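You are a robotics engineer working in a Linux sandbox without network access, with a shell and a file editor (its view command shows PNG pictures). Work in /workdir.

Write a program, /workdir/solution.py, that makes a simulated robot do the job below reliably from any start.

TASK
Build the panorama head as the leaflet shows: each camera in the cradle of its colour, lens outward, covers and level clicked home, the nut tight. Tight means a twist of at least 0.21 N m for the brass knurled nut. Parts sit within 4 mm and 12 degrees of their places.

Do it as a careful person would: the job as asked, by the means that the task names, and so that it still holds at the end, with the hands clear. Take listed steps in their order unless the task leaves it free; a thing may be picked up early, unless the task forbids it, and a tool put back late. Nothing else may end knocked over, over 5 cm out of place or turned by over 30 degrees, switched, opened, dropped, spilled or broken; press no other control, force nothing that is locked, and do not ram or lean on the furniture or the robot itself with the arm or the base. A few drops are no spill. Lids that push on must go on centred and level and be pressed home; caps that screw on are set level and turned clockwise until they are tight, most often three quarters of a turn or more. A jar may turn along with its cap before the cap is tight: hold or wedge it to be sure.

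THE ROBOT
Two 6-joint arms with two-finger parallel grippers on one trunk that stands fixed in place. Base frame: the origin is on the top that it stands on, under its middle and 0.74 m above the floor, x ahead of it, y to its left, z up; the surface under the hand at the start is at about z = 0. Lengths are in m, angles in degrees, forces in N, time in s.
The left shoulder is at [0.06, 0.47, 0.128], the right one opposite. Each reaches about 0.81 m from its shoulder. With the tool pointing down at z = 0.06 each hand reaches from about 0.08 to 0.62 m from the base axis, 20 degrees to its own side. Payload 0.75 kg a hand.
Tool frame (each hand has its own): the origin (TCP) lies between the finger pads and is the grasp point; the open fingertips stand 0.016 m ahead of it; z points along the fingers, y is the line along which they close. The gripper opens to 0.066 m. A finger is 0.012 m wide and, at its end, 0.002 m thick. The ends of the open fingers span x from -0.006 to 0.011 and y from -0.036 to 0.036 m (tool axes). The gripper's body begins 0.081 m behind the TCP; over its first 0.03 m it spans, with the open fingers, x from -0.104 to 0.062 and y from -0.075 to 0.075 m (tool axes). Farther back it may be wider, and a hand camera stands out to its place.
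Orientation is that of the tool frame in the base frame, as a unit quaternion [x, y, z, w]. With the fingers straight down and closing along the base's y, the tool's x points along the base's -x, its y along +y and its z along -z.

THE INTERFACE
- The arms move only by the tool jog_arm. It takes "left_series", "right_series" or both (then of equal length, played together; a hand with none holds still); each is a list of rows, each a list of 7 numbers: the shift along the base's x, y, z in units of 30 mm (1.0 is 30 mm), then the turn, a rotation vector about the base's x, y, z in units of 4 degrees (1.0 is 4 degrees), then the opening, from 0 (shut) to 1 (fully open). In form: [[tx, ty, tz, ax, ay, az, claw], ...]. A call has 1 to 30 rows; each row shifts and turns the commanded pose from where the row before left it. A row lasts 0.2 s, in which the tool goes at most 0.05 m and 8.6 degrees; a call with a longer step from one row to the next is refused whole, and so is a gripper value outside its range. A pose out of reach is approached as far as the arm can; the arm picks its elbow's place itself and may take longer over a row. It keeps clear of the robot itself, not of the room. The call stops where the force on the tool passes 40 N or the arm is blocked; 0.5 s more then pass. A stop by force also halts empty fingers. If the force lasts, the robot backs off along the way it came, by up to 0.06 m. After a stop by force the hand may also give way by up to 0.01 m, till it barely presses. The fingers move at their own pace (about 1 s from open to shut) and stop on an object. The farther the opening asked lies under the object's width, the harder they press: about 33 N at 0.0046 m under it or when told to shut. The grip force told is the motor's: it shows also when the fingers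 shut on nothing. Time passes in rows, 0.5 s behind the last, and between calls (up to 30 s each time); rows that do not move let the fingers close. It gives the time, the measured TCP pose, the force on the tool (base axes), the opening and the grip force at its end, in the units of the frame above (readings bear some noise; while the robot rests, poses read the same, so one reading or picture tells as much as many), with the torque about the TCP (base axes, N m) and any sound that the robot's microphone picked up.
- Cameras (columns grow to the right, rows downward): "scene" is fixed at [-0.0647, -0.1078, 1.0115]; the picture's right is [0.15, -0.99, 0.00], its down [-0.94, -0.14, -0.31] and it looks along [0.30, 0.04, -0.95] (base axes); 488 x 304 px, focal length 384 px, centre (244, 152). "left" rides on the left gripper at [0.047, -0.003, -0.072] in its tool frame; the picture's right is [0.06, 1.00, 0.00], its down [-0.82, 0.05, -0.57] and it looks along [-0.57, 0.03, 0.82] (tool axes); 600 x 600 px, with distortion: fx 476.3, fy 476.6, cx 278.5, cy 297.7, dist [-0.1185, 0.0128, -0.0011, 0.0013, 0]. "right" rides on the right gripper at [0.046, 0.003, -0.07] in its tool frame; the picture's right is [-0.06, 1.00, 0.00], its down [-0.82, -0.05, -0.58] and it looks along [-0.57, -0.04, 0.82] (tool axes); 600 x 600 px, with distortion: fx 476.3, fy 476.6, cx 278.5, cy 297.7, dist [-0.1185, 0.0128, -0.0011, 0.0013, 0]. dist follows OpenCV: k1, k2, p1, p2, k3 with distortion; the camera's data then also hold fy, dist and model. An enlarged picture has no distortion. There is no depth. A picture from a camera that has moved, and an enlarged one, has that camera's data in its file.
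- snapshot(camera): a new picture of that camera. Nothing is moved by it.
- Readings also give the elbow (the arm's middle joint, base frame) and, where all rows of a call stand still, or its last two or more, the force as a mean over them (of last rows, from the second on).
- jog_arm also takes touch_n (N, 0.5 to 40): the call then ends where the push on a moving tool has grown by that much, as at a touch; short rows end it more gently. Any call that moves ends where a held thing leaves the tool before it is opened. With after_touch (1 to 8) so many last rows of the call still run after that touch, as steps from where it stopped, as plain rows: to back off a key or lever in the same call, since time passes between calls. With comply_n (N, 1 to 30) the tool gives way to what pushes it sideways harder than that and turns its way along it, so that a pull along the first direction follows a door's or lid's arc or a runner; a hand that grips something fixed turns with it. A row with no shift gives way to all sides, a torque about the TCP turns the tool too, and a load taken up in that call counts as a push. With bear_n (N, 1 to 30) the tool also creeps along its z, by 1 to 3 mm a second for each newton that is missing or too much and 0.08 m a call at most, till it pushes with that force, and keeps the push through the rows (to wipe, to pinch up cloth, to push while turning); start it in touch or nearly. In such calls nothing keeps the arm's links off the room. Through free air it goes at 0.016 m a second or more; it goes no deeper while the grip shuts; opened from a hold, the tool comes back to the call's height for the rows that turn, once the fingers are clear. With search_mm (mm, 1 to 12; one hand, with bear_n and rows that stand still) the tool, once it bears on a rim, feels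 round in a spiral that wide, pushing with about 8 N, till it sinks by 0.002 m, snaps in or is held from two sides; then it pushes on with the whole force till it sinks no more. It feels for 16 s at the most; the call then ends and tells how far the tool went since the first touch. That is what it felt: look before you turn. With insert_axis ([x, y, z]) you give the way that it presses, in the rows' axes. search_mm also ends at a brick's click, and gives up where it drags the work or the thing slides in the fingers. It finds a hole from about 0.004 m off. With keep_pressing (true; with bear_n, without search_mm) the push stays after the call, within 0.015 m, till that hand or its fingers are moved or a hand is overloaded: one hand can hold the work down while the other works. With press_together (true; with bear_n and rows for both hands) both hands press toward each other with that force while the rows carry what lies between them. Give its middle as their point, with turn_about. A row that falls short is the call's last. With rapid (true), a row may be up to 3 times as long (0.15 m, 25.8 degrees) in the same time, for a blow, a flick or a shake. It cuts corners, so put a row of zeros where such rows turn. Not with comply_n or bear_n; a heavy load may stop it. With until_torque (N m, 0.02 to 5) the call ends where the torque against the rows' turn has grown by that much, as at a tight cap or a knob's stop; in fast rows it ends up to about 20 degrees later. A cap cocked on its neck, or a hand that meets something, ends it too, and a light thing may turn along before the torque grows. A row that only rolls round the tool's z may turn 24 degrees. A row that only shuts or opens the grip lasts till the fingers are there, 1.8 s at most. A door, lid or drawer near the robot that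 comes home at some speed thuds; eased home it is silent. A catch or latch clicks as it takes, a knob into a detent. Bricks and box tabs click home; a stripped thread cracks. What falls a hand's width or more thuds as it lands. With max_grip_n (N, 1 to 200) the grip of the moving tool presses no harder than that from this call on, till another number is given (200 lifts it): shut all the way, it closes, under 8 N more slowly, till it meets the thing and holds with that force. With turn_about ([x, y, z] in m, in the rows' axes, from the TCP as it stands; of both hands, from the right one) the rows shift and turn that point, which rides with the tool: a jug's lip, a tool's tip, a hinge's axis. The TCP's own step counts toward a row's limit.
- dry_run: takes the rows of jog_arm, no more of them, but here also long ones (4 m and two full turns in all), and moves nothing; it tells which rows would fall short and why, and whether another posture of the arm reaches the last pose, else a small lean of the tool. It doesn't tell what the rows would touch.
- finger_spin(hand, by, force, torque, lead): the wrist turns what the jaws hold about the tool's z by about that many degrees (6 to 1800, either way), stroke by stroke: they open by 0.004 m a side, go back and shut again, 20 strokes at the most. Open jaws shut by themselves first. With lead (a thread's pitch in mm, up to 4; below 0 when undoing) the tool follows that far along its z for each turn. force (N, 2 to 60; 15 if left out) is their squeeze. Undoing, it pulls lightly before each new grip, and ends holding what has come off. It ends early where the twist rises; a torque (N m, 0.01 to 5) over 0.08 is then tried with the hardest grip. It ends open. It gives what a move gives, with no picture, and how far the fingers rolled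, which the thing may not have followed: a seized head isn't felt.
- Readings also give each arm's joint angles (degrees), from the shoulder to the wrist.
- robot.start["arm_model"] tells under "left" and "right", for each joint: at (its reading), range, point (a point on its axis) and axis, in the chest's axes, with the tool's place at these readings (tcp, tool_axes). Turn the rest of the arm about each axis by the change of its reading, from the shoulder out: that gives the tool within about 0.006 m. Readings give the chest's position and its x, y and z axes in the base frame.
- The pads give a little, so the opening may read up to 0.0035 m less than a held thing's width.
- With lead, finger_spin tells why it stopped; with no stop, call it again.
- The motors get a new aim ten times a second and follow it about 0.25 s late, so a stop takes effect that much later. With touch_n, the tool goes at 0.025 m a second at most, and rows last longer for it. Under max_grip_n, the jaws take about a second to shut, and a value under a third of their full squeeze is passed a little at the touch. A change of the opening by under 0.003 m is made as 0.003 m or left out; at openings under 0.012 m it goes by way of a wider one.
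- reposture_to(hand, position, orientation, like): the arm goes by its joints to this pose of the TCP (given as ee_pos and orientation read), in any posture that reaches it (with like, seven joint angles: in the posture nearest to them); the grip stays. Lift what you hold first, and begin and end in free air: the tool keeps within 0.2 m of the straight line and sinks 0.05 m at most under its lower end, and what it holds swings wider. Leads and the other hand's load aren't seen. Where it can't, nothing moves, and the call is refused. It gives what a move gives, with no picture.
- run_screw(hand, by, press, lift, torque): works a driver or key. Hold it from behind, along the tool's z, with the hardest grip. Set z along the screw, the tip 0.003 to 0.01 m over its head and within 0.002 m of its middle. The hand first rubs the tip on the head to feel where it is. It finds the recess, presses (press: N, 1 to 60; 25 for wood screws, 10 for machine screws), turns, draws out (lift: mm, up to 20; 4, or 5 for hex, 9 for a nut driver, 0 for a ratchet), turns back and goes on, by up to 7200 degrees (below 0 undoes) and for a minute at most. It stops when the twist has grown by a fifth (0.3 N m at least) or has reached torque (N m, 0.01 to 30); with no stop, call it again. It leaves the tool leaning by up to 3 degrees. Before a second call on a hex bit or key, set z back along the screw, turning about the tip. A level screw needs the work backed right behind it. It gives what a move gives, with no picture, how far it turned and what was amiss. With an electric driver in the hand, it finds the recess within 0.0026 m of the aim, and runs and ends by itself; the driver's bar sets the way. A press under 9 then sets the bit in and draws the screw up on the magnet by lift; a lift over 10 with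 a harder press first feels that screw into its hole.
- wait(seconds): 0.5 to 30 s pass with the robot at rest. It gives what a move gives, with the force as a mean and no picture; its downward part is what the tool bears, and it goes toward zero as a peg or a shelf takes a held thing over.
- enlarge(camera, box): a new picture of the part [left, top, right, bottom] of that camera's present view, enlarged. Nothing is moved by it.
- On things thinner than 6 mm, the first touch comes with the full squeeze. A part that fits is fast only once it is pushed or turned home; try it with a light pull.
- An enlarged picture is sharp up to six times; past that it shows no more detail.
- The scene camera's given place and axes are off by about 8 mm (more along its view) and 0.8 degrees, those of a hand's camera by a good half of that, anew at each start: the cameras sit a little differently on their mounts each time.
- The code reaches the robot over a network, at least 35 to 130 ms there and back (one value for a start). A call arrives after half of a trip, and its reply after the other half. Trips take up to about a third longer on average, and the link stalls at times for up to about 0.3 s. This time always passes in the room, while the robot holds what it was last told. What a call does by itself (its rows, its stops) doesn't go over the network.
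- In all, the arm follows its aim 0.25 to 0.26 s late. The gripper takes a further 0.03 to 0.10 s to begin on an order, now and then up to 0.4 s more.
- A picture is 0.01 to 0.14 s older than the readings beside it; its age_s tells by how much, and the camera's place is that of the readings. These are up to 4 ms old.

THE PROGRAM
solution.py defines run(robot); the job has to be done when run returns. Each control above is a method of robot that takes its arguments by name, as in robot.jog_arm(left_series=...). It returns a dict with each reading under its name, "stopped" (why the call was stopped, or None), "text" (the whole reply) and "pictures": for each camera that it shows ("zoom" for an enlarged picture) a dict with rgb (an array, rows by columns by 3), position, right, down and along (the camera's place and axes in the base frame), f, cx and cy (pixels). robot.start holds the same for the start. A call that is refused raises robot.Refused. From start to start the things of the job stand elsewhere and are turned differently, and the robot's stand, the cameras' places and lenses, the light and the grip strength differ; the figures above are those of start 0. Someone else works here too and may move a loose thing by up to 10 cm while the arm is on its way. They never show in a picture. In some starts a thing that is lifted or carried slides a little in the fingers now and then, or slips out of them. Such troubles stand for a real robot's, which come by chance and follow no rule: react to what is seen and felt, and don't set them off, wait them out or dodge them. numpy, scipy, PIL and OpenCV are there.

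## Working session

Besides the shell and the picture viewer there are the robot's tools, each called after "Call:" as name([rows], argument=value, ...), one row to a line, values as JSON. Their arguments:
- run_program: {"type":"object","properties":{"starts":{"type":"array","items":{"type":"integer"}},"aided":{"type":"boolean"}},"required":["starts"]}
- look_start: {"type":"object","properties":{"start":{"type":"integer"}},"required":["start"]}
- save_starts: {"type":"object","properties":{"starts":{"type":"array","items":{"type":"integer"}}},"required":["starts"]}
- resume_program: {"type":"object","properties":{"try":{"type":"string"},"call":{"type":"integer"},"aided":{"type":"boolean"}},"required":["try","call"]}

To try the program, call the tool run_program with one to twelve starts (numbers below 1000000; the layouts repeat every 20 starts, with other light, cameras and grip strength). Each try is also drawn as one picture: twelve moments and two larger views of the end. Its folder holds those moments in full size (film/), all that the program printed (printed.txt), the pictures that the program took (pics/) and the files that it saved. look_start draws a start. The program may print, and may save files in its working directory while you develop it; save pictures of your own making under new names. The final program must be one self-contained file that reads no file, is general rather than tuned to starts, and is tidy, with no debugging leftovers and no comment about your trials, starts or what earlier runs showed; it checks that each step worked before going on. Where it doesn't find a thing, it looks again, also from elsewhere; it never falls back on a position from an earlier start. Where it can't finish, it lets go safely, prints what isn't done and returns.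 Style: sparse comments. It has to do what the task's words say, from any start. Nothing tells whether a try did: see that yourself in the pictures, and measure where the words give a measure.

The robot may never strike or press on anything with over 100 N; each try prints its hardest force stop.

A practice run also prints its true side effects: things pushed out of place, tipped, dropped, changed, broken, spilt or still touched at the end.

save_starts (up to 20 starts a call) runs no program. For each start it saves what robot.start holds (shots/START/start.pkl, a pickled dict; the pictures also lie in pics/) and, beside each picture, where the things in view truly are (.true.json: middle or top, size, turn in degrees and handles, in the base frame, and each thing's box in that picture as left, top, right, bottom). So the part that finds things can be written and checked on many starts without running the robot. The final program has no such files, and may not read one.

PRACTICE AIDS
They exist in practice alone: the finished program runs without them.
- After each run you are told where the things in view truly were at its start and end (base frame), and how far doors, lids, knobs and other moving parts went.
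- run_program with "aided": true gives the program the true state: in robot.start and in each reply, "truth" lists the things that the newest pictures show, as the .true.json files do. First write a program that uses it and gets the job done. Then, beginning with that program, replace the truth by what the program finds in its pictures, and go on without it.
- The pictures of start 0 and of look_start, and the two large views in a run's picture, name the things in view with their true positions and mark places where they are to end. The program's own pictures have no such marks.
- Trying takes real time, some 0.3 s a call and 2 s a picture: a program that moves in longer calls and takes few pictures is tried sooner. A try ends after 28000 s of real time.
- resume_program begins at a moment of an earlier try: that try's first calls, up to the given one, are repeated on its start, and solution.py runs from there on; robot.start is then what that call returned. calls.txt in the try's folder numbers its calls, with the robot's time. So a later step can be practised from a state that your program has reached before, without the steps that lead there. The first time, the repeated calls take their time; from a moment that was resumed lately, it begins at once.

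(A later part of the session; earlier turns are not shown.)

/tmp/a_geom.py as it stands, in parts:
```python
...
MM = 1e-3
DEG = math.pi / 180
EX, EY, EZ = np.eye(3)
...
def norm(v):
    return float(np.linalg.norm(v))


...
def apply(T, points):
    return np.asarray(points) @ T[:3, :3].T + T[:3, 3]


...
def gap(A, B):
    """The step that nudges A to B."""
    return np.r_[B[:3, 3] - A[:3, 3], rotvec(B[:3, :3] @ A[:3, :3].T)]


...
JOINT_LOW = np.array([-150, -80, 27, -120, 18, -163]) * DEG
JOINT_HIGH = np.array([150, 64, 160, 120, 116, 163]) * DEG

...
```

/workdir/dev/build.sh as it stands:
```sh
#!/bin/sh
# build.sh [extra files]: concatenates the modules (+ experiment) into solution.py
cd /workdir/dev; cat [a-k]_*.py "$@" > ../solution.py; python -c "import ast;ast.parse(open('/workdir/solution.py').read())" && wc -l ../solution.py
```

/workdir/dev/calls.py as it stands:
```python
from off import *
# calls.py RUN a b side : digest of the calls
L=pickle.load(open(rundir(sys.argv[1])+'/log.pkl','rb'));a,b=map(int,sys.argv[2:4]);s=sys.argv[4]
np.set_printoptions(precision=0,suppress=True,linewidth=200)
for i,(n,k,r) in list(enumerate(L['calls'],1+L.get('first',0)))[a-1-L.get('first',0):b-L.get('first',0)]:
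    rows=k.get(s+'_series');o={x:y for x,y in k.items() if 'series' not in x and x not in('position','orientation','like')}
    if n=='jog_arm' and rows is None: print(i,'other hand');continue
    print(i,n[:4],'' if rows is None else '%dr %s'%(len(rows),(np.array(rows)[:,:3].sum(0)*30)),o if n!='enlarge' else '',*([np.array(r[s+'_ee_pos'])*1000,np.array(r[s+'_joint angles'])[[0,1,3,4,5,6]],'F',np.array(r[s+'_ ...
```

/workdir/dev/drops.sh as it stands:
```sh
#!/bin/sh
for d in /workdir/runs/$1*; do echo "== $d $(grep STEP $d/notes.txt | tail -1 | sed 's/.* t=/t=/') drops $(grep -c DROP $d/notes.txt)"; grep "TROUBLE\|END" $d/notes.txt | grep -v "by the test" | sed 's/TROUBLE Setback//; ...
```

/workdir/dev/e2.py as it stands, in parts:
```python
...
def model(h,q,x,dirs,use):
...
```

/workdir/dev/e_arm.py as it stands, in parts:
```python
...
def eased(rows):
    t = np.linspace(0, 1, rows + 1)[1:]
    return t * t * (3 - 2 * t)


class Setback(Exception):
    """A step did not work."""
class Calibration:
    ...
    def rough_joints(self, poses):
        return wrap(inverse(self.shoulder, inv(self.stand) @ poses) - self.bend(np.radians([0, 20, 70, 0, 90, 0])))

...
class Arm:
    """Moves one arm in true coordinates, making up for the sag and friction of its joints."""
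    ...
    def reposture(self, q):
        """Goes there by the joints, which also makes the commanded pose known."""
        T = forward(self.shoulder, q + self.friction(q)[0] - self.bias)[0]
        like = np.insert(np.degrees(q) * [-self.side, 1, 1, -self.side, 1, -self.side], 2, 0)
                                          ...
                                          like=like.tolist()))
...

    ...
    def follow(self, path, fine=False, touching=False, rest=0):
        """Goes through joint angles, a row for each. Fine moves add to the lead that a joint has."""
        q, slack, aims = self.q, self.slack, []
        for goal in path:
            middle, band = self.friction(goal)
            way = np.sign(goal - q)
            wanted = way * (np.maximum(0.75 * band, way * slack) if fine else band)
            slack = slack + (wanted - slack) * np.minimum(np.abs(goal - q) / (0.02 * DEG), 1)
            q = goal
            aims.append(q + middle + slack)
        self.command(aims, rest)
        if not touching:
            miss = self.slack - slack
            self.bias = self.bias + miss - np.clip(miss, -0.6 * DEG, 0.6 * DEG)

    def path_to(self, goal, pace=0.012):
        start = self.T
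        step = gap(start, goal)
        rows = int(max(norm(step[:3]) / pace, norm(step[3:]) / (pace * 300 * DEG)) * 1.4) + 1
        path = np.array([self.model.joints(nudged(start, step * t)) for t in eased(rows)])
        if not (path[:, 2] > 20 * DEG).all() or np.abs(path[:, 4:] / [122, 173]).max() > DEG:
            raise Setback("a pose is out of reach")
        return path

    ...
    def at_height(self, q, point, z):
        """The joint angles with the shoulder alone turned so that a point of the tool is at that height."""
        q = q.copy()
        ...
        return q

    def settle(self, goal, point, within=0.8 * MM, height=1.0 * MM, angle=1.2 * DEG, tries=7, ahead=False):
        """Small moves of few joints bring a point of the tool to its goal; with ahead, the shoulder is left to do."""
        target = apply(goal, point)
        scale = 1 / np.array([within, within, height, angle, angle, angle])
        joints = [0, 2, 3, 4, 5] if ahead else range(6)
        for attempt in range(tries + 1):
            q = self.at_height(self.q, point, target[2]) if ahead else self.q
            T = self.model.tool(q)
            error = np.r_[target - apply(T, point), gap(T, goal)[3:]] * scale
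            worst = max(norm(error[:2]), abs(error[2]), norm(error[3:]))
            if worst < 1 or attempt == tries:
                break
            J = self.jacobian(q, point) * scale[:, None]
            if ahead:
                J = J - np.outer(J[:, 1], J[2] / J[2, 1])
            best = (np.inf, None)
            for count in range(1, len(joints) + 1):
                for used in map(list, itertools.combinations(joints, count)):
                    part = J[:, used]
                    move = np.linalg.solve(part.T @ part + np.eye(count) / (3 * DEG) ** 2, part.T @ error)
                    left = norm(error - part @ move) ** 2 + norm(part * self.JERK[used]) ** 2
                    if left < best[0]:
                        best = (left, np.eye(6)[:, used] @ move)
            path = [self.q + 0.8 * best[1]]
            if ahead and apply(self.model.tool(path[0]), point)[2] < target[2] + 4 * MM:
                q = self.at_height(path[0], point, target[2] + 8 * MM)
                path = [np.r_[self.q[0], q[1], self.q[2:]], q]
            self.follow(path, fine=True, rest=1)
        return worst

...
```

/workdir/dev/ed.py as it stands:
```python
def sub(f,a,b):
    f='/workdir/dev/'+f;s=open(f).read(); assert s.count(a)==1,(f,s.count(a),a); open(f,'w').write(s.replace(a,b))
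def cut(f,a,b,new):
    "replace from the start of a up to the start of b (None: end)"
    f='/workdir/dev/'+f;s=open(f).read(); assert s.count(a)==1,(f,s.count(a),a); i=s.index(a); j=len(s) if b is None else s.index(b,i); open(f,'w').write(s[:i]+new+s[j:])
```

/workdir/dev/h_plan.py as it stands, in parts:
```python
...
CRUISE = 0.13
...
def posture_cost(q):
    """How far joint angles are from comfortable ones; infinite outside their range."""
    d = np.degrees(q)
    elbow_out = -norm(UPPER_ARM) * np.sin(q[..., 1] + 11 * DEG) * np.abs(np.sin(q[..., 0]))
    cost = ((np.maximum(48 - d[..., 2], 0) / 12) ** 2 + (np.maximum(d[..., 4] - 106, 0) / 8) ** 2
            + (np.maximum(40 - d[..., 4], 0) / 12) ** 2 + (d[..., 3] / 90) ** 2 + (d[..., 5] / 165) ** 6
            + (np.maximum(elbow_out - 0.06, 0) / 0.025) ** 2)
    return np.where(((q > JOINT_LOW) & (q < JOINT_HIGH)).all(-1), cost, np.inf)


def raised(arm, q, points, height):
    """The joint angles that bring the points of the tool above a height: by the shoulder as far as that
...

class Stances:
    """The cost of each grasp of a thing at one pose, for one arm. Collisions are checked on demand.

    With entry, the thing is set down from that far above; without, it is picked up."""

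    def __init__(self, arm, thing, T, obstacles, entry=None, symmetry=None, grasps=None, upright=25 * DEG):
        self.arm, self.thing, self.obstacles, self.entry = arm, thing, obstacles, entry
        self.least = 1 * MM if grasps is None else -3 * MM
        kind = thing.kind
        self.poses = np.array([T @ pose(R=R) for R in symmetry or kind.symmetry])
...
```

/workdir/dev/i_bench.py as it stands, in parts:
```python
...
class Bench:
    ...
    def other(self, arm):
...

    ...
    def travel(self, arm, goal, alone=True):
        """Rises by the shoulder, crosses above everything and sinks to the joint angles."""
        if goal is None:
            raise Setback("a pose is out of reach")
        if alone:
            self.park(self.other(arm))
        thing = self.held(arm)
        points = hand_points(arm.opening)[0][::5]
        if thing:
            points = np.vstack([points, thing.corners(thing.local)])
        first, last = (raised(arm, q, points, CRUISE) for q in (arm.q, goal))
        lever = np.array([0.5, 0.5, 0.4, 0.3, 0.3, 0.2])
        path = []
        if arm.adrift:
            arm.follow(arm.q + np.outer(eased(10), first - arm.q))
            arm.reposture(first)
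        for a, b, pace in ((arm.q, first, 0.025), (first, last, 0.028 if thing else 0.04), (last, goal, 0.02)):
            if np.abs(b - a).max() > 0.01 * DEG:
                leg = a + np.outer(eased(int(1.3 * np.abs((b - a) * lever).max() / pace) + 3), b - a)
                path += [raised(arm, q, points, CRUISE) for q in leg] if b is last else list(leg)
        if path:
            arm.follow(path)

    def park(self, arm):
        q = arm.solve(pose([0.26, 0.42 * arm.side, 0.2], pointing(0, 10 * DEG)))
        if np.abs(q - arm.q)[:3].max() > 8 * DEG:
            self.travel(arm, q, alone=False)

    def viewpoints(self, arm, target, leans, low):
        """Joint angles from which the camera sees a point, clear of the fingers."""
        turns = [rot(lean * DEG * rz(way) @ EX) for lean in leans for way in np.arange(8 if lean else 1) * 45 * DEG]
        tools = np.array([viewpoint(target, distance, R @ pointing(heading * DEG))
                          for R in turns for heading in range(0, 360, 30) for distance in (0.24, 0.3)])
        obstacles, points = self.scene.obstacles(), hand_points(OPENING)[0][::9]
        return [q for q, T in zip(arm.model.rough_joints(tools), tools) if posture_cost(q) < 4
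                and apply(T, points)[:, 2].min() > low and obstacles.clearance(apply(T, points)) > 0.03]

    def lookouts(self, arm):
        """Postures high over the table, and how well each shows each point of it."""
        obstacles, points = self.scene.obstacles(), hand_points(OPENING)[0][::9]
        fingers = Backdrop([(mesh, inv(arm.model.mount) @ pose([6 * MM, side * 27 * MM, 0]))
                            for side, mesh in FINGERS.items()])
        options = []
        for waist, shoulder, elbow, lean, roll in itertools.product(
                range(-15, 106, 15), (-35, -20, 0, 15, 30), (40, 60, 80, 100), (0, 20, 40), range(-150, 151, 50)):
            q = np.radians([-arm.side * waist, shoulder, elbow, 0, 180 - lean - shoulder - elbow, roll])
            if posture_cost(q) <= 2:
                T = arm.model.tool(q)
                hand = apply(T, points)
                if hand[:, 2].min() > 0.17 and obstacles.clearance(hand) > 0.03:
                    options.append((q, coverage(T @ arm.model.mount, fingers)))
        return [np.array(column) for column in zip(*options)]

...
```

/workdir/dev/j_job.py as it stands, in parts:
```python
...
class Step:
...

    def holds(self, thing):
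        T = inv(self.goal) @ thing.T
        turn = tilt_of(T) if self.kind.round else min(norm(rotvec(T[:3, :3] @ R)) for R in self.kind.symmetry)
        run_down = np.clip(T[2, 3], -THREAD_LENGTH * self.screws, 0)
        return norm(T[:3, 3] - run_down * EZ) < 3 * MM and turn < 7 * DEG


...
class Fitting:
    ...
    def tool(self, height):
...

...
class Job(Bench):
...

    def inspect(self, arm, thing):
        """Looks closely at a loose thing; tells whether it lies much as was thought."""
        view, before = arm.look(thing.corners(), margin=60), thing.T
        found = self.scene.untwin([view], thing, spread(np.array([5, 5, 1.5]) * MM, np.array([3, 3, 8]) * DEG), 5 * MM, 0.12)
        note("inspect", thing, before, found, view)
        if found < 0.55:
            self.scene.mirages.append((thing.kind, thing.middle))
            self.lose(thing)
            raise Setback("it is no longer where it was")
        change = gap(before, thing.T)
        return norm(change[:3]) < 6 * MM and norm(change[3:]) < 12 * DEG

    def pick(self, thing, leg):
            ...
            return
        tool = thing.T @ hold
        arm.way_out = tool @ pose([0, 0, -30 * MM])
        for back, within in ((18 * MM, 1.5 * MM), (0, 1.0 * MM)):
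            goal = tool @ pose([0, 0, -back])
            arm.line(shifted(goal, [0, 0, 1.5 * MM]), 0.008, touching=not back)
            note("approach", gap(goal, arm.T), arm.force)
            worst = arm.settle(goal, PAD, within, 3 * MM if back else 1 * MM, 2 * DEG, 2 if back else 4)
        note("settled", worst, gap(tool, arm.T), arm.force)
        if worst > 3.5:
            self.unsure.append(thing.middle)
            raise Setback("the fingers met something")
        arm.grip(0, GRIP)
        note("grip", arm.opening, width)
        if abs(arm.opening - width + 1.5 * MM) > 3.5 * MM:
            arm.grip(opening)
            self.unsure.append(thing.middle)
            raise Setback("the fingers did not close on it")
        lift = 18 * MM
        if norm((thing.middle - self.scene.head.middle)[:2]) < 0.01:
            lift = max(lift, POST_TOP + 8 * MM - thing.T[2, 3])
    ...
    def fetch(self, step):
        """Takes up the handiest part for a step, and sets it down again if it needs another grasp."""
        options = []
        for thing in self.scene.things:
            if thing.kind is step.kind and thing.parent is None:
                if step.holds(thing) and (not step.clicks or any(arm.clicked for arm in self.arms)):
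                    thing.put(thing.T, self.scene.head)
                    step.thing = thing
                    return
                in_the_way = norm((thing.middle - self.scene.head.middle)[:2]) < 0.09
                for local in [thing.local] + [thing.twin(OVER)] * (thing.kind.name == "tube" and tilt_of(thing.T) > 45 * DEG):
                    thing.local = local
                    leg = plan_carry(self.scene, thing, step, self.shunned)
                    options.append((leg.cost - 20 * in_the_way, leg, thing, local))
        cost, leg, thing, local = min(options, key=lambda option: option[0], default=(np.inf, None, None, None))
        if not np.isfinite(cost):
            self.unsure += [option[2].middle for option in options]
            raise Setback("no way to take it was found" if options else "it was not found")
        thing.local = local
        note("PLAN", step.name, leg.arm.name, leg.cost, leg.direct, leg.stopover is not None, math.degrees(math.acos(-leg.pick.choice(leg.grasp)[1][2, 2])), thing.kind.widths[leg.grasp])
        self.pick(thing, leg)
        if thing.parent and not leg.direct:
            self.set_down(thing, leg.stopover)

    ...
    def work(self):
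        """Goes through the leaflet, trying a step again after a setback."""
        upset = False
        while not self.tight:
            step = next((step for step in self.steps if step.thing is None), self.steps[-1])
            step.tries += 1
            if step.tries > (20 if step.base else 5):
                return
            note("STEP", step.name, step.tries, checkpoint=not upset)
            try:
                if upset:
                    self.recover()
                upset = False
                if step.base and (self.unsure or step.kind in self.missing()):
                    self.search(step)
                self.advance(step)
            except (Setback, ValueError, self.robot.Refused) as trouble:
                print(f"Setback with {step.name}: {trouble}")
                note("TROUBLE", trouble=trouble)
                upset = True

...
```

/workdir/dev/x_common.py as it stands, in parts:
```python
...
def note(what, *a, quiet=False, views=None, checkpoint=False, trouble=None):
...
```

```bash
cd /workdir/dev && cat > _a.py <<'EOF'
from ed import *
sub('a_geom.py','JOINT_HIGH = np.array([150, 64, 160,','JOINT_HIGH = np.array([150, 64, 147,')
sub('h_plan.py','''            + (np.maximum(elbow_out - 0.06, 0) / 0.025) ** 2)''','''            + (np.maximum(d[..., 2] - 139, 0) / 6) ** 2 + (np.maximum(elbow_out - 0.06, 0) / 0.025) ** 2)''')
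sub('e_arm.py','''        if not touching:
            miss = self.slack - slack
            self.bias = self.bias + miss - np.clip(miss, -0.6 * DEG, 0.6 * DEG)
''','''        if not touching:
            self.learn(self.slack - slack)

    def learn(self, miss):
        """Allows for a small miss of the joints from now on. A large one means that the arm is held back."""
        self.bias = self.bias + miss - np.clip(miss, -0.6 * DEG, 0.6 * DEG)
        off = gap(self.T, self.model.tool(self.q + self.bias))
        note("bias", off, self.bias / DEG * MM, quiet=norm(off[:3]) < 6 * MM and norm(off[3:]) < 2.5 * DEG)
        if norm(off[:3]) > 15 * MM or norm(off[3:]) > 6 * DEG:
            self.bias, self.adrift = np.zeros(6), True
            raise Setback(f"the {self.name} arm does not follow")
''')
sub('e_arm.py','''        if not (path[:, 2] > 20 * DEG).all() or np.abs(path[:, 4:] / [122, 173]).max() > DEG:''',
'''        if not (path[:, 2] > 20 * DEG).all() or np.abs(path[:, [2, 4, 5]] / [156, 122, 173]).max() > DEG:''')
sub('e_arm.py','''            path = [self.q + 0.8 * best[1]]
            if ahead and apply(self.model.tool(path[0]), point)[2] < target[2] + 4 * MM:
                q = self.at_height(path[0], point, target[2] + 8 * MM)''','''            path = np.linspace(self.q, self.q + 0.8 * best[1], int(norm(error[:3] / scale[:3]) / (4 * MM)) + 2)[1:]
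            if ahead and apply(self.model.tool(path[-1]), point)[2] < target[2] + 4 * MM:
                q = self.at_height(path[-1], point, target[2] + 8 * MM)''')
cut('i_bench.py','''        first, last = (raised(arm, q, points, CRUISE) for q in (arm.q, goal))''','''    def park(self, arm):''','''        first, last = (raised(arm, q, points, CRUISE) for q in (arm.q, goal))
        if arm.adrift:
            arm.follow(arm.q + np.outer(eased(10), first - arm.q), touching=True)
            arm.reposture(first)
        path = joint_path(arm.q, first, 0.025)
        for a, b in itertools.pairwise(past_trunk(arm, first, last, points)):
            path += [raised(arm, q, points, CRUISE) for q in joint_path(a, b, 0.028 if thing else 0.04)]
        path += joint_path(last, goal, 0.02)
        if path:
            arm.follow(path)

''')
sub('h_plan.py','''class Stances:
''','''def joint_path(a, b, pace):
    """Eased steps between joint angles, in which the tool goes about that far at most."""
    length = np.abs((b - a) * [0.5, 0.5, 0.4, 0.3, 0.3, 0.2]).max()
    return list(a + np.outer(eased(int(1.3 * length / pace) + 3), b - a)) if length > 0.05 * MM else []


def past_trunk(arm, first, last, points):
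    """Postures that lead the hand round the trunk: straight, or with the waist turning after or before the rest."""
    def room(way):
        angles = np.vstack([np.linspace(a, b, 9) for a, b in itertools.pairwise(way)])
        return min(0.1, *(np.hypot(*apply(arm.model.tool(q), points)[:, :2].T).min() for q in angles))
    return max([first, last], [first, np.r_[first[0], last[1:]], last], [first, np.r_[last[0], first[1:]], last], key=room)


class Stances:
''')
sub('i_bench.py','''        return [q for q, T in zip(arm.model.rough_joints(tools), tools) if posture_cost(q) < 4
''','''        return [q for q, T in zip(arm.model.rough_joints(tools), tools) if posture_cost(q) < 4 and abs(q[0]) < 105 * DEG
''')
sub('j_job.py','''        note("settled", worst, gap(tool, arm.T), arm.force)
        if worst > 3.5:
            self.unsure.append(thing.middle)
            raise Setback("the fingers met something")
''','''            note("settled", worst, gap(goal, arm.T), arm.force)
            if worst > 3.5:
                self.unsure.append(thing.middle)
                raise Setback("the fingers do not get to it")
''')
sub('j_job.py','''    def holds(self, thing):
''','''    def holds(self, thing, within=3 * MM):
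''')
sub('j_job.py','''run_down * EZ) < 3 * MM and turn < 7 * DEG''','''run_down * EZ) < within and turn < 7 * DEG''')
sub('j_job.py','''                if step.holds(thing) and (not step.clicks or any(arm.clicked for arm in self.arms)):
''','''                if step.holds(thing, 8 * MM) and clicked if step.clicks else step.holds(thing):
''')
sub('j_job.py','''        options = []
        for thing in self.scene.things:
            if thing.kind is step.kind and thing.parent is None:''','''        options, clicked = [], step.tries > 1 and any(arm.clicked for arm in self.arms)
        for thing in self.scene.things:
            if thing.kind is step.kind and thing.parent is None:''')
EOF
python _a.py && grep -n "clicked" [a-k]_*.py | cut -c1-150
```

```text
e_arm.py:84:        self.clicked, self.way_out, self.adrift = False, None, True
e_arm.py:135:            self.clicked |= "snap" in self.text
j_job.py:197:            note("borne", push, self.height, gap(self.goal, thing.T), arm.force, arm.clicked)
j_job.py:207:            if self.arm.clicked or self.arm.force[2] > 30:
j_job.py:210:            note("pushed", force, self.arm.force, self.arm.clicked, apply(self.arm.T, point)[2])
j_job.py:249:        if step.clicks and not arm.clicked:
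j_job.py:257:        if step.clicks and not arm.clicked:
j_job.py:410:        arm.clicked = self.other(arm).clicked = False
j_job.py:433:        options, clicked = [], step.tries > 1 and any(arm.clicked for arm in self.arms)
j_job.py:436:                if step.holds(thing, 8 * MM) and clicked if step.clicks else step.holds(thing):
j_job.py:538:            elif thing and arm.clicked:
```

```bash
cd /workdir/dev && cat > _a.py <<'EOF'
from ed import *
sub('j_job.py','''        options, clicked = [], step.tries > 1 and any(arm.clicked for arm in self.arms)
''','''        options, clicked = [], any(arm.clicked for arm in self.arms)
''')
sub('j_job.py','''        arm.clicked = self.other(arm).clicked = False
''','''        self.forget_clicks()
''')
sub('j_job.py','''    def inspect(self, arm, thing):''','''    def forget_clicks(self):
        for arm in self.arms:
            arm.clicked = False

    def inspect(self, arm, thing):''')
sub('j_job.py','''            step.tries += 1
''','''            if not step.tries:
                self.forget_clicks()
            step.tries += 1
''')
EOF
python _a.py && sh build.sh x_common.py
```

```text
2657 ../solution.py
```

Call:
run_program(starts=[116,117,118,102], aided=true)

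```text
start 116: the program ran to its end; ended at 976 s after 545 calls; force stops 0; side effects: none; picture: runs/036_start116/film.png
truly, at the start (base frame, m): round steel head middle [0.281, -0.039, 0.052], turned 178.0 degrees; red mini camera middle [0.239, 0.246, 0.026], turned -98.0 degrees; yellow power cell middle [0.252, 0.149, 0.021], turned 101.0 degrees; green mini camera middle [0.323, 0.252, 0.026], turned 44.0 degrees; yellow power cell middle [0.31, 0.182, 0.021], turned 9.0 degrees; blue mini camera middle [0.392, 0.188, 0.026], turned 91.0 degrees; yellow power cell middle [0.351, 0.142, 0.021], turned 172.0 degrees; silver spacer tube middle [0.288, -0.219, 0.033], turned -90.0 degrees; orange three-armed clamp middle [0.384, -0.285, 0.013], turned -90.0 degrees; black cell cover middle [0.239, -0.223, 0.011], turned 120.0 degrees; black cell cover middle [0.133, -0.252, 0.007], turned 79.0 degrees; black cell cover middle [0.161, -0.337, 0.007], turned -85.0 degrees; brass knurled nut middle [0.28, -0.311, 0.012], turned -91.0 degrees; white bubble level middle [0.356, -0.37, 0.015], turned 173.0 degrees; green camera tray middle [0.311, 0.193, 0.007], turned -98.0 degrees; green clamp parts tray middle [0.318, -0.285, 0.005], turned -90.0 degrees
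truly, at the end (base frame, m): round steel head middle [0.281, -0.039, 0.052], turned 178.0 degrees; red mini camera middle [0.283, 0.015, 0.036], turned 178.0 degrees; green mini camera middle [0.234, -0.066, 0.036], turned -62.0 degrees; yellow power cell middle [0.324, -0.066, 0.05], turned -121.0 degrees; blue mini camera middle [0.327, -0.068, 0.036], turned 59.0 degrees; yellow power cell middle [0.236, -0.064, 0.05], turned -62.0 degrees; silver spacer tube middle [0.281, -0.04, 0.043], turned -124.0 degrees; orange three-armed clamp middle [0.271, -0.045, 0.081], turned -61.0 degrees; black cell cover middle [0.325, -0.066, 0.065], turned 59.0 degrees; black cell cover middle [0.236, -0.064, 0.065], turned 119.0 degrees; black cell cover middle [0.283, 0.012, 0.065], turned -1.0 degrees; brass knurled nut middle [0.281, -0.039, 0.098], turned 130.0 degrees; white bubble level middle [0.225, -0.005, 0.025], turned -167.0 degrees; green clamp parts tray middle [0.318, -0.285, 0.005], turned -90.0 degrees; teal t-shirt middle [0.307, -0.606, 0.032], its own corners (two of the hem, then the upper outer ends) [[0.293, -0.521, 0.002], [0.311, -0.598, 0.001], [0.209, -0.654, 0.001], [0.381, -0.549, 0.001]], the middle of its top edge [0.279, -0.696, 0.002], 21% lying open; green camera tray middle [0.311, 0.193, 0.007], turned -98.0 degrees
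The panorama head is built.

start 117: the program ran to its end; ended at 1057 s after 569 calls; force stops 0; side effects: none; picture: runs/036_start117/film.png
truly, at the start (base frame, m): round steel head middle [0.344, -0.009, 0.052], turned 173.0 degrees; red mini camera middle [0.287, 0.263, 0.026], turned -102.0 degrees; yellow power cell middle [0.258, 0.187, 0.021], turned 114.0 degrees; green mini camera middle [0.382, 0.297, 0.026], turned 114.0 degrees; yellow power cell middle [0.372, 0.177, 0.023], turned -90.0 degrees; blue mini camera middle [0.446, 0.26, 0.026], turned -70.0 degrees; yellow power cell middle [0.421, 0.352, 0.017], turned -5.0 degrees; silver spacer tube middle [0.333, -0.309, 0.033], turned 106.0 degrees; orange three-armed clamp middle [0.434, -0.235, 0.013], turned -90.0 degrees; black cell cover middle [0.313, -0.189, 0.011], turned 105.0 degrees; black cell cover middle [0.149, -0.21, 0.007], turned 64.0 degrees; black cell cover middle [0.15, -0.322, 0.007], turned 57.0 degrees; brass knurled nut middle [0.449, -0.352, 0.01], turned -135.0 degrees; white bubble level middle [0.484, -0.151, 0.015], turned -16.0 degrees; green camera tray middle [0.368, 0.235, 0.007], turned -90.0 degrees; green clamp parts tray middle [0.368, -0.235, 0.005], turned -90.0 degrees
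truly, at the end (base frame, m): round steel head middle [0.345, -0.012, 0.052], turned 171.0 degrees; red mini camera middle [0.353, 0.042, 0.036], turned 171.0 degrees; yellow power cell middle [0.353, 0.039, 0.05], turned -8.0 degrees; green mini camera middle [0.293, -0.031, 0.036], turned -69.0 degrees; yellow power cell middle [0.384, -0.045, 0.05], turned 52.0 degrees; blue mini camera middle [0.387, -0.047, 0.036], turned 51.0 degrees; yellow power cell middle [0.295, -0.03, 0.05], turned 111.0 degrees; silver spacer tube middle [0.345, -0.012, 0.043], turned 122.0 degrees; orange three-armed clamp middle [0.354, -0.02, 0.081], turned 51.0 degrees; black cell cover middle [0.295, -0.03, 0.065], turned 111.0 degrees; black cell cover middle [0.384, -0.045, 0.065], turned 51.0 degrees; black cell cover middle [0.352, 0.039, 0.065], turned 171.0 degrees; brass knurled nut middle [0.345, -0.012, 0.098], turned -61.0 degrees; white bubble level middle [0.293, 0.03, 0.025], turned 15.0 degrees; towel middle [0.351, 0.515, 0.029], its own corners [[0.446, 0.472, 0.005], [0.413, 0.564, 0.001], [0.267, 0.523, 0.001], [0.308, 0.459, 0.001]], 29% lying open; teal t-shirt middle [0.357, -0.556, 0.032], its own corners (two of the hem, then the upper outer ends) [[0.343, -0.471, 0.002], [0.361, -0.548, 0.001], [0.259, -0.604, 0.001], [0.431, -0.499, 0.001]], the middle of its top edge [0.329, -0.646, 0.002], 21% lying open
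The panorama head is built.

start 118: the program ran to its end; ended at 2543 s after 1249 calls; force stops 1, the hardest at 48 N; side effects: none; picture: runs/036_start118/film.png
truly, at the start (base frame, m): round steel head middle [0.368, 0.0, 0.052], turned -90.0 degrees; red mini camera middle [0.27, 0.293, 0.026], turned -118.0 degrees; yellow power cell middle [0.305, 0.217, 0.021], turned -10.0 degrees; green mini camera middle [0.45, 0.287, 0.026], turned -82.0 degrees; yellow power cell middle [0.421, 0.202, 0.021], turned 20.0 degrees; blue mini camera middle [0.537, 0.132, 0.022], turned 88.0 degrees; yellow power cell middle [0.251, 0.174, 0.021], turned -137.0 degrees; silver spacer tube middle [0.338, -0.169, 0.033], turned -90.0 degrees; orange three-armed clamp middle [0.434, -0.235, 0.013], turned -90.0 degrees; black cell cover middle [0.324, -0.244, 0.011], turned 35.0 degrees; black cell cover middle [0.263, -0.308, 0.011], turned -173.0 degrees; black cell cover middle [0.21, -0.246, 0.007], turned -116.0 degrees; brass knurled nut middle [0.448, -0.118, 0.01], turned 71.0 degrees; white bubble level middle [0.408, -0.321, 0.015], turned 147.0 degrees; green clamp parts tray middle [0.368, -0.235, 0.005], turned -90.0 degrees; green camera tray middle [0.368, 0.235, 0.007], turned -90.0 degrees
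truly, at the end (base frame, m): round steel head middle [0.34, -0.006, 0.052], turned -84.0 degrees; red mini camera middle [0.284, -0.012, 0.036], turned -84.0 degrees; yellow power cell middle [0.287, -0.011, 0.05], turned 96.0 degrees; green mini camera middle [0.205, -0.016, 0.022], turned 1.0 degrees; yellow power cell middle [0.205, -0.014, 0.036], turned 1.0 degrees; blue mini camera middle [0.361, 0.044, 0.036], turned 156.0 degrees; yellow power cell middle [0.359, 0.041, 0.05], turned 156.0 degrees; silver spacer tube middle [0.338, -0.007, 0.043], turned -28.0 degrees; orange three-armed clamp middle [0.434, -0.235, 0.013], turned -90.0 degrees; black cell cover middle [0.36, 0.041, 0.065], turned 157.0 degrees; black cell cover middle [0.368, -0.047, 0.021], turned -144.0 degrees; black cell cover middle [0.361, -0.052, 0.034], turned 36.0 degrees; brass knurled nut middle [0.448, -0.118, 0.01], turned 70.0 degrees; white bubble level middle [0.313, -0.067, 0.025], turned 166.0 degrees; towel middle [0.351, 0.515, 0.029], its own corners [[0.446, 0.472, 0.005], [0.413, 0.565, 0.001], [0.267, 0.523, 0.001], [0.308, 0.459, 0.001]], 29% lying open; teal t-shirt middle [0.358, -0.556, 0.032], its own corners (two of the hem, then the upper outer ends) [[0.343, -0.47, 0.002], [0.361, -0.548, 0.001], [0.259, -0.604, 0.001], [0.431, -0.499, 0.001]], the middle of its top edge [0.33, -0.646, 0.002], 21% lying open
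Not done: the green camera's cover, the red camera's cover, the clamp, the nut, tightening the nut

start 102: the program ran to its end; ended at 992 s after 539 calls; force stops 0; side effects: none; picture: runs/036_start102/film.png
truly, at the start (base frame, m): round steel head middle [0.368, 0.0, 0.052], turned -90.0 degrees; red mini camera middle [0.282, 0.198, 0.026], turned 77.0 degrees; yellow power cell middle [0.345, 0.163, 0.021], turned 42.0 degrees; green mini camera middle [0.401, 0.244, 0.026], turned -23.0 degrees; yellow power cell middle [0.278, 0.323, 0.021], turned 4.0 degrees; blue mini camera middle [0.467, 0.263, 0.026], turned -93.0 degrees; yellow power cell middle [0.414, 0.304, 0.021], turned -80.0 degrees; silver spacer tube middle [0.338, -0.169, 0.033], turned -90.0 degrees; orange three-armed clamp middle [0.445, -0.193, 0.013], turned 7.0 degrees; black cell cover middle [0.291, -0.164, 0.011], turned 51.0 degrees; black cell cover middle [0.148, -0.245, 0.007], turned -146.0 degrees; black cell cover middle [0.074, -0.316, 0.007], turned -56.0 degrees; brass knurled nut middle [0.391, -0.324, 0.012], turned -169.0 degrees; white bubble level middle [0.369, -0.279, 0.015], turned -67.0 degrees; green camera tray middle [0.385, 0.224, 0.007], turned -93.0 degrees; green clamp parts tray middle [0.368, -0.235, 0.005], turned -90.0 degrees
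truly, at the end (base frame, m): round steel head middle [0.329, 0.01, 0.052], turned -96.0 degrees; red mini camera middle [0.275, 0.017, 0.036], turned -96.0 degrees; yellow power cell middle [0.35, -0.037, 0.05], turned 24.0 degrees; green mini camera middle [0.351, -0.039, 0.036], turned 24.0 degrees; yellow power cell middle [0.277, 0.016, 0.05], turned 84.0 degrees; blue mini camera middle [0.363, 0.055, 0.036], turned 144.0 degrees; yellow power cell middle [0.361, 0.053, 0.05], turned 144.0 degrees; silver spacer tube middle [0.33, 0.011, 0.043], turned -39.0 degrees; orange three-armed clamp middle [0.336, 0.02, 0.081], turned 143.0 degrees; black cell cover middle [0.361, 0.052, 0.065], turned -37.0 degrees; black cell cover middle [0.349, -0.037, 0.065], turned -156.0 degrees; black cell cover middle [0.277, 0.017, 0.065], turned 83.0 degrees; brass knurled nut middle [0.329, 0.01, 0.098], turned 126.0 degrees; white bubble level middle [0.29, -0.043, 0.025], turned -49.0 degrees; towel middle [0.351, 0.515, 0.029], its own corners [[0.446, 0.472, 0.005], [0.413, 0.564, 0.001], [0.267, 0.523, 0.001], [0.308, 0.459, 0.001]], 29% lying open; teal t-shirt middle [0.357, -0.556, 0.032], its own corners (two of the hem, then the upper outer ends) [[0.343, -0.471, 0.002], [0.361, -0.548, 0.001], [0.259, -0.604, 0.001], [0.431, -0.499, 0.001]], the middle of its top edge [0.329, -0.646, 0.002], 21% lying open
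The panorama head is built.
```

```bash
cd /workdir/dev; sh drops.sh 036_start118 30 110; grep -c " bias " ../runs/036*/notes.txt; grep -h " bias " ../runs/036*/notes.txt | cut -c1-100 | head -20
```

```text
== /workdir/runs/036_start118 t=2451 cpu=225 drops 0
 461 ('it is not seen in its seat')
 580 ('it did not click')
 741 ('head is not where it was')
 794 ('left arm was stopped: stopped in row 8 (left hand): force on tool passed its limit at 48 N (readings ar
 874 ('it is not seen in its seat')
1050 ('it was not found')
1249 END green camera's cover red camera's cover clamp nut tightening nut
../runs/036_start102/notes.txt:4
../runs/036_start116/notes.txt:0
../runs/036_start117/notes.txt:0
../runs/036_start118/notes.txt:53
 441 bias [ 0.7  1.5  8.9  0.8 -0.4 -0.1] [ 0.  -0.2 -1.3  0.   0.   0. ]
 443 bias [ 0.7  1.5  8.9  0.8 -0.4 -0.1] [ 0.  -0.2 -1.3  0.   0.   0. ]
 444 bias [ 0.7  1.5  8.9  0.8 -0.4 -0.1] [ 0.  -0.2 -1.3  0.   0.   0. ]
 459 bias [ 0.5  1.3  8.9  0.8 -0.4 -0.1] [ 0.  -0.2 -1.3  0.   0.   0. ]
 149 bias [-6.2  3.5  0.5  0.1  0.1  0.1] [ 0.8 -0.1  0.   0.  -0.   0. ]
 151 bias [-6.2  3.5  0.5  0.1  0.1  0.1] [ 0.8 -0.1  0.   0.  -0.   0. ]
 153 bias [-6.2  3.6  0.5  0.1  0.1  0.1] [ 0.8 -0.1  0.   0.  -0.   0. ]
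 154 bias [-6.2  3.6  0.5  0.1  0.1  0.1] [ 0.8 -0.1  0.   0.  -0.   0. ]
 155 bias [-6.2  3.6  0.5  0.1  0.1  0.1] [ 0.8 -0.1  0.   0.  -0.   0. ]
 171 bias [-6.2  3.6  0.5  0.1  0.1  0.1] [ 0.8 -0.1  0.   0.  -0.   0. ]
 180 bias [-5.5  3.2  0.5  0.1  0.1  0.2] [ 0.8 -0.1  0.   0.  -0.   0. ]
 182 bias [-5.4  3.3  0.5  0.  -0.   0.1] [ 0.8 -0.1  0.   0.  -0.   0. ]
 184 bias [-5.4  3.3  0.5  0.1 -0.   0.1] [ 0.8 -0.1  0.   0.  -0.   0. ]
 185 bias [-5.4  3.3  0.5  0.1 -0.   0.1] [ 0.8 -0.1  0.   0.  -0.   0. ]
 186 bias [-5.4  3.4  0.5  0.1 -0.   0.1] [ 0.8 -0.1  0.   0.  -0.   0. ]
 187 bias [-5.4  3.3  0.5  0.1 -0.   0.1] [ 0.8 -0.1  0.   0.  -0.   0. ]
 188 bias [-5.4  3.3  0.5  0.1 -0.   0.1] [ 0.8 -0.1  0.   0.  -0.   0. ]
 189 bias [-5.4  3.3  0.5  0.1 -0.   0.1] [ 0.8 -0.1  0.   0.  -0.   0. ]
 190 bias [-5.4  3.3  0.5  0.1 -0.   0.1] [ 0.8 -0.1  0.   0.  -0.   0. ]
 191 bias [-5.4  3.3  0.5  0.1 -0.   0.1] [ 0.8 -0.1  0.   0.  -0.   0. ]
```

```bash
cd /workdir/dev && awk '$1>=430 && $1<=742' ../runs/036_start118/notes.txt | grep -v "candidate\| bias \|approach\|settled" | cut -c1-120 | head -130
```

```text
 431 in hand #127 cover found 0.98/163 [-0.1  0.   0.   0.2  0.1  0. ]
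 431 head #128 head found 0.83/53 [ 0.6  0.1 -0.4  0.   0.  -0.1]
 431 base #129 green camera found 0.83/47 [-0.4 -0.2  0.  -0.   0.   0.3]
 435 aimed 0.83 24.1mm [ 1.   1.  24.1  0.5 -1.6 -0. ]
 436 entered 7.2mm [ 2.  -0.6  7.2 -1.1 -0.9 -0.1] [-2.8 -3.8  0.3]
 437 down 1.7mm [-2.3  2.9  1.7  0.2 -0.2  0.3] [6.  8.  0.7]
 439 in hand #130 cover found 0.93/123 [-0.2 -0.2  0.3 -0.3  0.  -0. ]
 439 borne 7 1.4mm [-3.3  1.4  1.4 -0.5 -0.1  0.4] [ 0.9 -1.5  4.6] False
 440 pushed 12 [ 5.5  3.9 15.2] False 58.0mm
 441 pushed 16 [ 6.4  4.2 18.2] False 57.9mm
 442 pushed 20 [ 1.5 -1.4 15.3] False 57.7mm
 443 pushed 24 [ 6.6  5.2 19.4] False 56.0mm
 452 pushed 16 [ 2.6  0.5 11.4] False 70.6mm
 453 pushed 20 [ 2.7 -0.4 14.4] False 70.7mm
 454 pushed 24 [ 5.8  3.7 22.6] False 70.6mm
 455 pushed 28 [ 2.9 -0.3 20.6] False 70.6mm
 456 pushed 32 [ 7.5  6.8 28. ] False 70.5mm
 457 pushed 36 [ 7.7  6.9 31.3] False 70.5mm
 461 twins cover lead 2.85 3.76/0.92 -0.47/0.91
 461 after #131 cover found 0.92/0 [-2.8  0.6 -0.9 -1.7 -0.9 -0.4]
 461 TROUBLE Setback('it is not seen in its seat')
 461 STEP the green camera's cover 2 t=891 cpu=72
 474 stock 4 0.60 #132..135
 474 shows head 0.72 [-0.4  1.7  0.3 -0.  -0.   0.2]
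 474 shows clamp 0.93 [ 1.1 -0.1 -1.6  0.5 -0.3  0.4]
 474 shows nut 0.85 [-0.3  0.7 -0.1  0.   1.9 -0.6]
 474 shows cover 0.95 [-0.3 -1.3 -0.5 -0.5 -0.6 -0.2]
 474 shows cover 0.87 [-3.4  0.6 -0.2  3.4  3.8  1. ]
 474 stock taken True
 474 PLAN the green camera's cover right 1.21 True False 5.16 42.0mm
 477 twins cover lead 0.12 0.96/0.84 -0.49/0.82
 477 inspect #136 cover found 0.84/0 [ 0.6 -1.4 -0.6 -1.2 -1.3 -1.6]
 483 grip 41.4mm 42.0mm
 486 in hand #137 cover found 0.78/169 [ 0.  -0.7  0.2 -2.  -3.5 -0.8]
 486 head #138 head found 0.87/121 [ 0.7 -1.1  0.1 -0.   0.  -0.2]
 486 base #139 green camera found 0.71/107 [ 0.   0.1 -0.  -0.   0.  -0.5]
 488 in hand #140 cover found 0.69/167 [ 0.  -0.   0.1 -0.4  0.3  0.2]
 488 head #141 head found 0.80/138 [-0.  -0.3  0.2 -0.   0.  -0.1]
 488 base #142 green camera found 0.71/70 [-0.   0.1 -0.1  0.1  0.1  0.1]
 496 aimed 0.96 19.7mm [ 0.5  0.7 19.7 -0.3 -0.8  0.1]
 497 entered 7.7mm [ 0.6  0.1  7.7 -1.2 -0.2  0.1] [-1.2 -1.9  1.3]
 498 down 2.2mm [-2.7  2.   2.2  0.1  0.   0.3] [5.7 7.  0.7]
 500 in hand #143 cover found 0.44/156 [-0.  -0.1 -0.  -0.1 -0.  -0. ]
 500 borne 7 0.9mm [-2.7  1.5  0.9 -0.2  0.   0.3] [ 2.6 -0.4  5. ] False
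 501 pushed 12 [ 0.5 -2.6  9.4] False 57.6mm
 502 pushed 16 [ 5.   4.5 17.8] False 57.2mm
 503 pushed 20 [ 5.8  4.  18.7] False 57.1mm
 504 pushed 24 [ 5.7  4.7 20. ] False 56.4mm
 512 pushed 16 [ 0.1 -1.5 11.4] False 71.0mm
 513 pushed 20 [ 3.8  2.7 18. ] False 70.9mm
 514 pushed 24 [ 4.1  3.7 23.6] False 70.9mm
 515 pushed 28 [ 5.7  6.  26.5] False 70.8mm
 516 pushed 32 [ 5.4  4.9 26.7] False 70.8mm
 517 pushed 36 [ 5.1  4.8 29.1] False 70.8mm
 518 pushed 40 [ 5.   4.6 32.6] False 70.8mm
 522 twins cover lead 1.58 2.40/0.82 -0.42/0.83
 522 after #144 cover found 0.82/0 [-3.   0.7 -0.5 -0.7 -0.6 -0. ]
 522 TROUBLE Setback('it is not seen in its seat')
 522 STEP the green camera's cover 3 t=999 cpu=85
 535 stock 4 0.60 #145..148
 535 shows head 0.64 [-0.9  0.5 -0.2 -0.  -0.   0. ]
 535 shows clamp 0.90 [-0.9 -0.2  0.3  0.4 -0.4 -0.1]
 535 shows nut 0.83 [-0.3 -0.3  0.   2.6  0.1 -0. ]
 535 shows cover 0.76 [-3.3  1.  -0.   2.6  2.4  0.3]
 535 stock taken True
 535 PLAN the green camera's cover right 0.83 True False 3.76 42.0mm
 538 twins cover lead 0.12 1.07/0.95 -0.36/0.95
 538 inspect #149 cover found 0.95/0 [-0.1 -0.3 -0.2 -1.5 -1.1 -0.3]
 547   ~ heard: snap None
 547 grip 41.4mm 42.0mm
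 551 in hand #150 cover found 0.67/165 [-2.3  2.2 -0.1  3.5  1.5 -0.6]
 551 head #151 head found 0.56/124 [ 1.  -0.3 -0.1 -0.   0.  -0.1]
 551 base #152 green camera found 0.31/108 [-0.5 -0.2  0.   0.  -0.1  1.8]
 553 in hand #153 cover found 0.47/165 [ 0.2  0.   0.1  0.1  0.2 -0.1]
 553 head #154 head found 0.61/103 [-0.1 -0.3  0.2  0.  -0.   0.1]
 553 base #155 green camera found 0.17/70 [ 0.5 -1.3 -0.   0.1  0.   0.1]
 555 aimed 0.96 16.7mm [ 0.2  0.2 16.7 -0.3 -1.1  0.1]
 556 entered 11.0mm [-0.4 -0.9 11.  -0.8 -0.8  0. ] [-0.1 -0.9  2. ]
 557 entered 10.2mm [ 0.  -0.1 10.2 -0.9 -0.8  0. ] [-2.7 -3.6  5. ]
 558 down -0.1mm [-0.8  0.4 -0.1 -0.2 -0.5 -0.2] [5.6 5.8 7.6]
 560 in hand #156 cover found 0.24/89 [-0.1  0.   0.3 -0.   0.  -0.1]
 560 borne 7 -0.4mm [ 0.6  0.4 -0.4  0.  -0.8 -0.3] [ 6.6  5.4 11.9] False
 561 pushed 12 [ 3.2  1.4 14.9] False 57.5mm
 562 pushed 16 [ 4.3  4.3 16.4] False 57.2mm
 563 pushed 20 [ 7.   8.  20.1] False 55.4mm
 564 pushed 24 [ 3.9  2.4 19.1] False 53.9mm
 572 pushed 16 [ 4.2  3.9 17.4] False 70.9mm
 573 pushed 20 [ 6.7  6.7 23. ] False 70.8mm
 574 pushed 24 [ 6.9  6.9 24.7] False 70.8mm
 575 pushed 28 [ 7.3  7.1 29. ] False 70.9mm
 576 pushed 32 [ 6.8  7.7 32.3] False 70.8mm
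 580 twins cover lead 1.55 2.41/0.86 -0.47/0.87
 580 after #157 cover found 0.86/0 [ 0.6 -0.1 -0.2 -0.1  0.4 -0.3]
 580 TROUBLE Setback('it did not click')
 580 STEP the green camera's cover 4 t=1113 cpu=97
 582 PLAN the green camera's cover right 0.97 True False 0.36 21.0mm
 584 twins cover lead 2.75 3.70/0.94 -0.46/0.91
 584 inspect #158 cover found 0.94/0 [-1.4 -0.7  1.  -1.3  1.3  0.1]
 589 grip 20.5mm 21.0mm
 592 in hand #159 cover found 0.85/157 [ 0.6  0.9 -1.   0.4 -2.2 -0.2]
 592 head #160 head found 0.61/96 [-0.9 -0.3  0.   0.  -0.   0.2]
 592 base #161 green camera found 0.13/70 [ 0.2 -0.2  0.   0.   0.   0.1]
 594 in hand #162 cover found 0.89/156 [-0.   0.   0.   0.   0.3  0. ]
 594 head #163 head found 0.64/44 [ 0.4  0.3  0.2 -0.  -0.   0.2]
 594 base #164 green camera found 0.22/27 [ 0.8 -0.4  0.   0.   0.1  0.5]
 602 aimed 1.39 18.4mm [ 0.7  1.4 18.4  0.6 -0.6  0.1]
 603 entered 9.4mm [-0.6 -0.1  9.4 -0.2  0.2 -0. ] [-1.4 -1.9  1.3]
 604 entered 4.1mm [-0.1 -0.6  4.1 -0.8  0.4 -0. ] [-2.5 -4.2 -1.2]
 605 down -0.5mm [-0.4 -0.2 -0.5  0.1 -0.  -0.1] [6.5 7.3 2.6]
 607 in hand #165 cover found 0.90/112 [-0.1 -0.1  0.2 -0.3 -0.1 -0.2]
 607 borne 7 -0.5mm [-0.2 -0.1 -0.5  0.  -0.2 -0.5] [2.6 1.5 8.7] False
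 608 pushed 12 [ 3.9  3.8 16.8] False 57.9mm
 609 pushed 16 [ 3.7  2.6 18.1] False 57.7mm
 610 pushed 20 [ 3.1  1.4 18.6] False 57.4mm
 611 pushed 24 [ 1.2  0.1 17.3] False 55.5mm
 620 pushed 16 [ 3.3  2.  16.8] False 70.8mm
 621 pushed 20 [ 4.3  2.8 20.5] False 70.8mm
 622 pushed 24 [ 4.2  2.8 23.9] False 70.7mm
 623 pushed 28 [ 4.2  3.8 27.7] False 70.7mm
 624 pushed 32 [ 5.   5.  30.2] False 70.7mm
 628 twins cover lead 4.28 5.09/0.81 -0.54/0.80
 628 after #166 cover found 0.81/0 [-0.5 -0.3  0.2 -1.   1.2 -0.6]
 628 TROUBLE Setback('it did not click')
 628 STEP the green camera's cover 5 t=1192 cpu=107
 630 PLAN the green camera's cover right 1.71 True False 1.24 21.0mm
 633 twins cover lead 5.50 6.46/0.96 -0.44/0.96
 633 inspect #167 cover found 0.96/0 [ 0.5  1.2 -0.6  0.4 -0.7 -0.1]
 638 grip 20.5mm 21.0mm
 642 in hand #168 cover found 0.78/161 [ 0.   0.7 -0.  -0.1  1.   0.1]
 642 head #169 head found 0.67/104 [-0.4 -0.4 -0.2  0.  -0.  -0.1]
```

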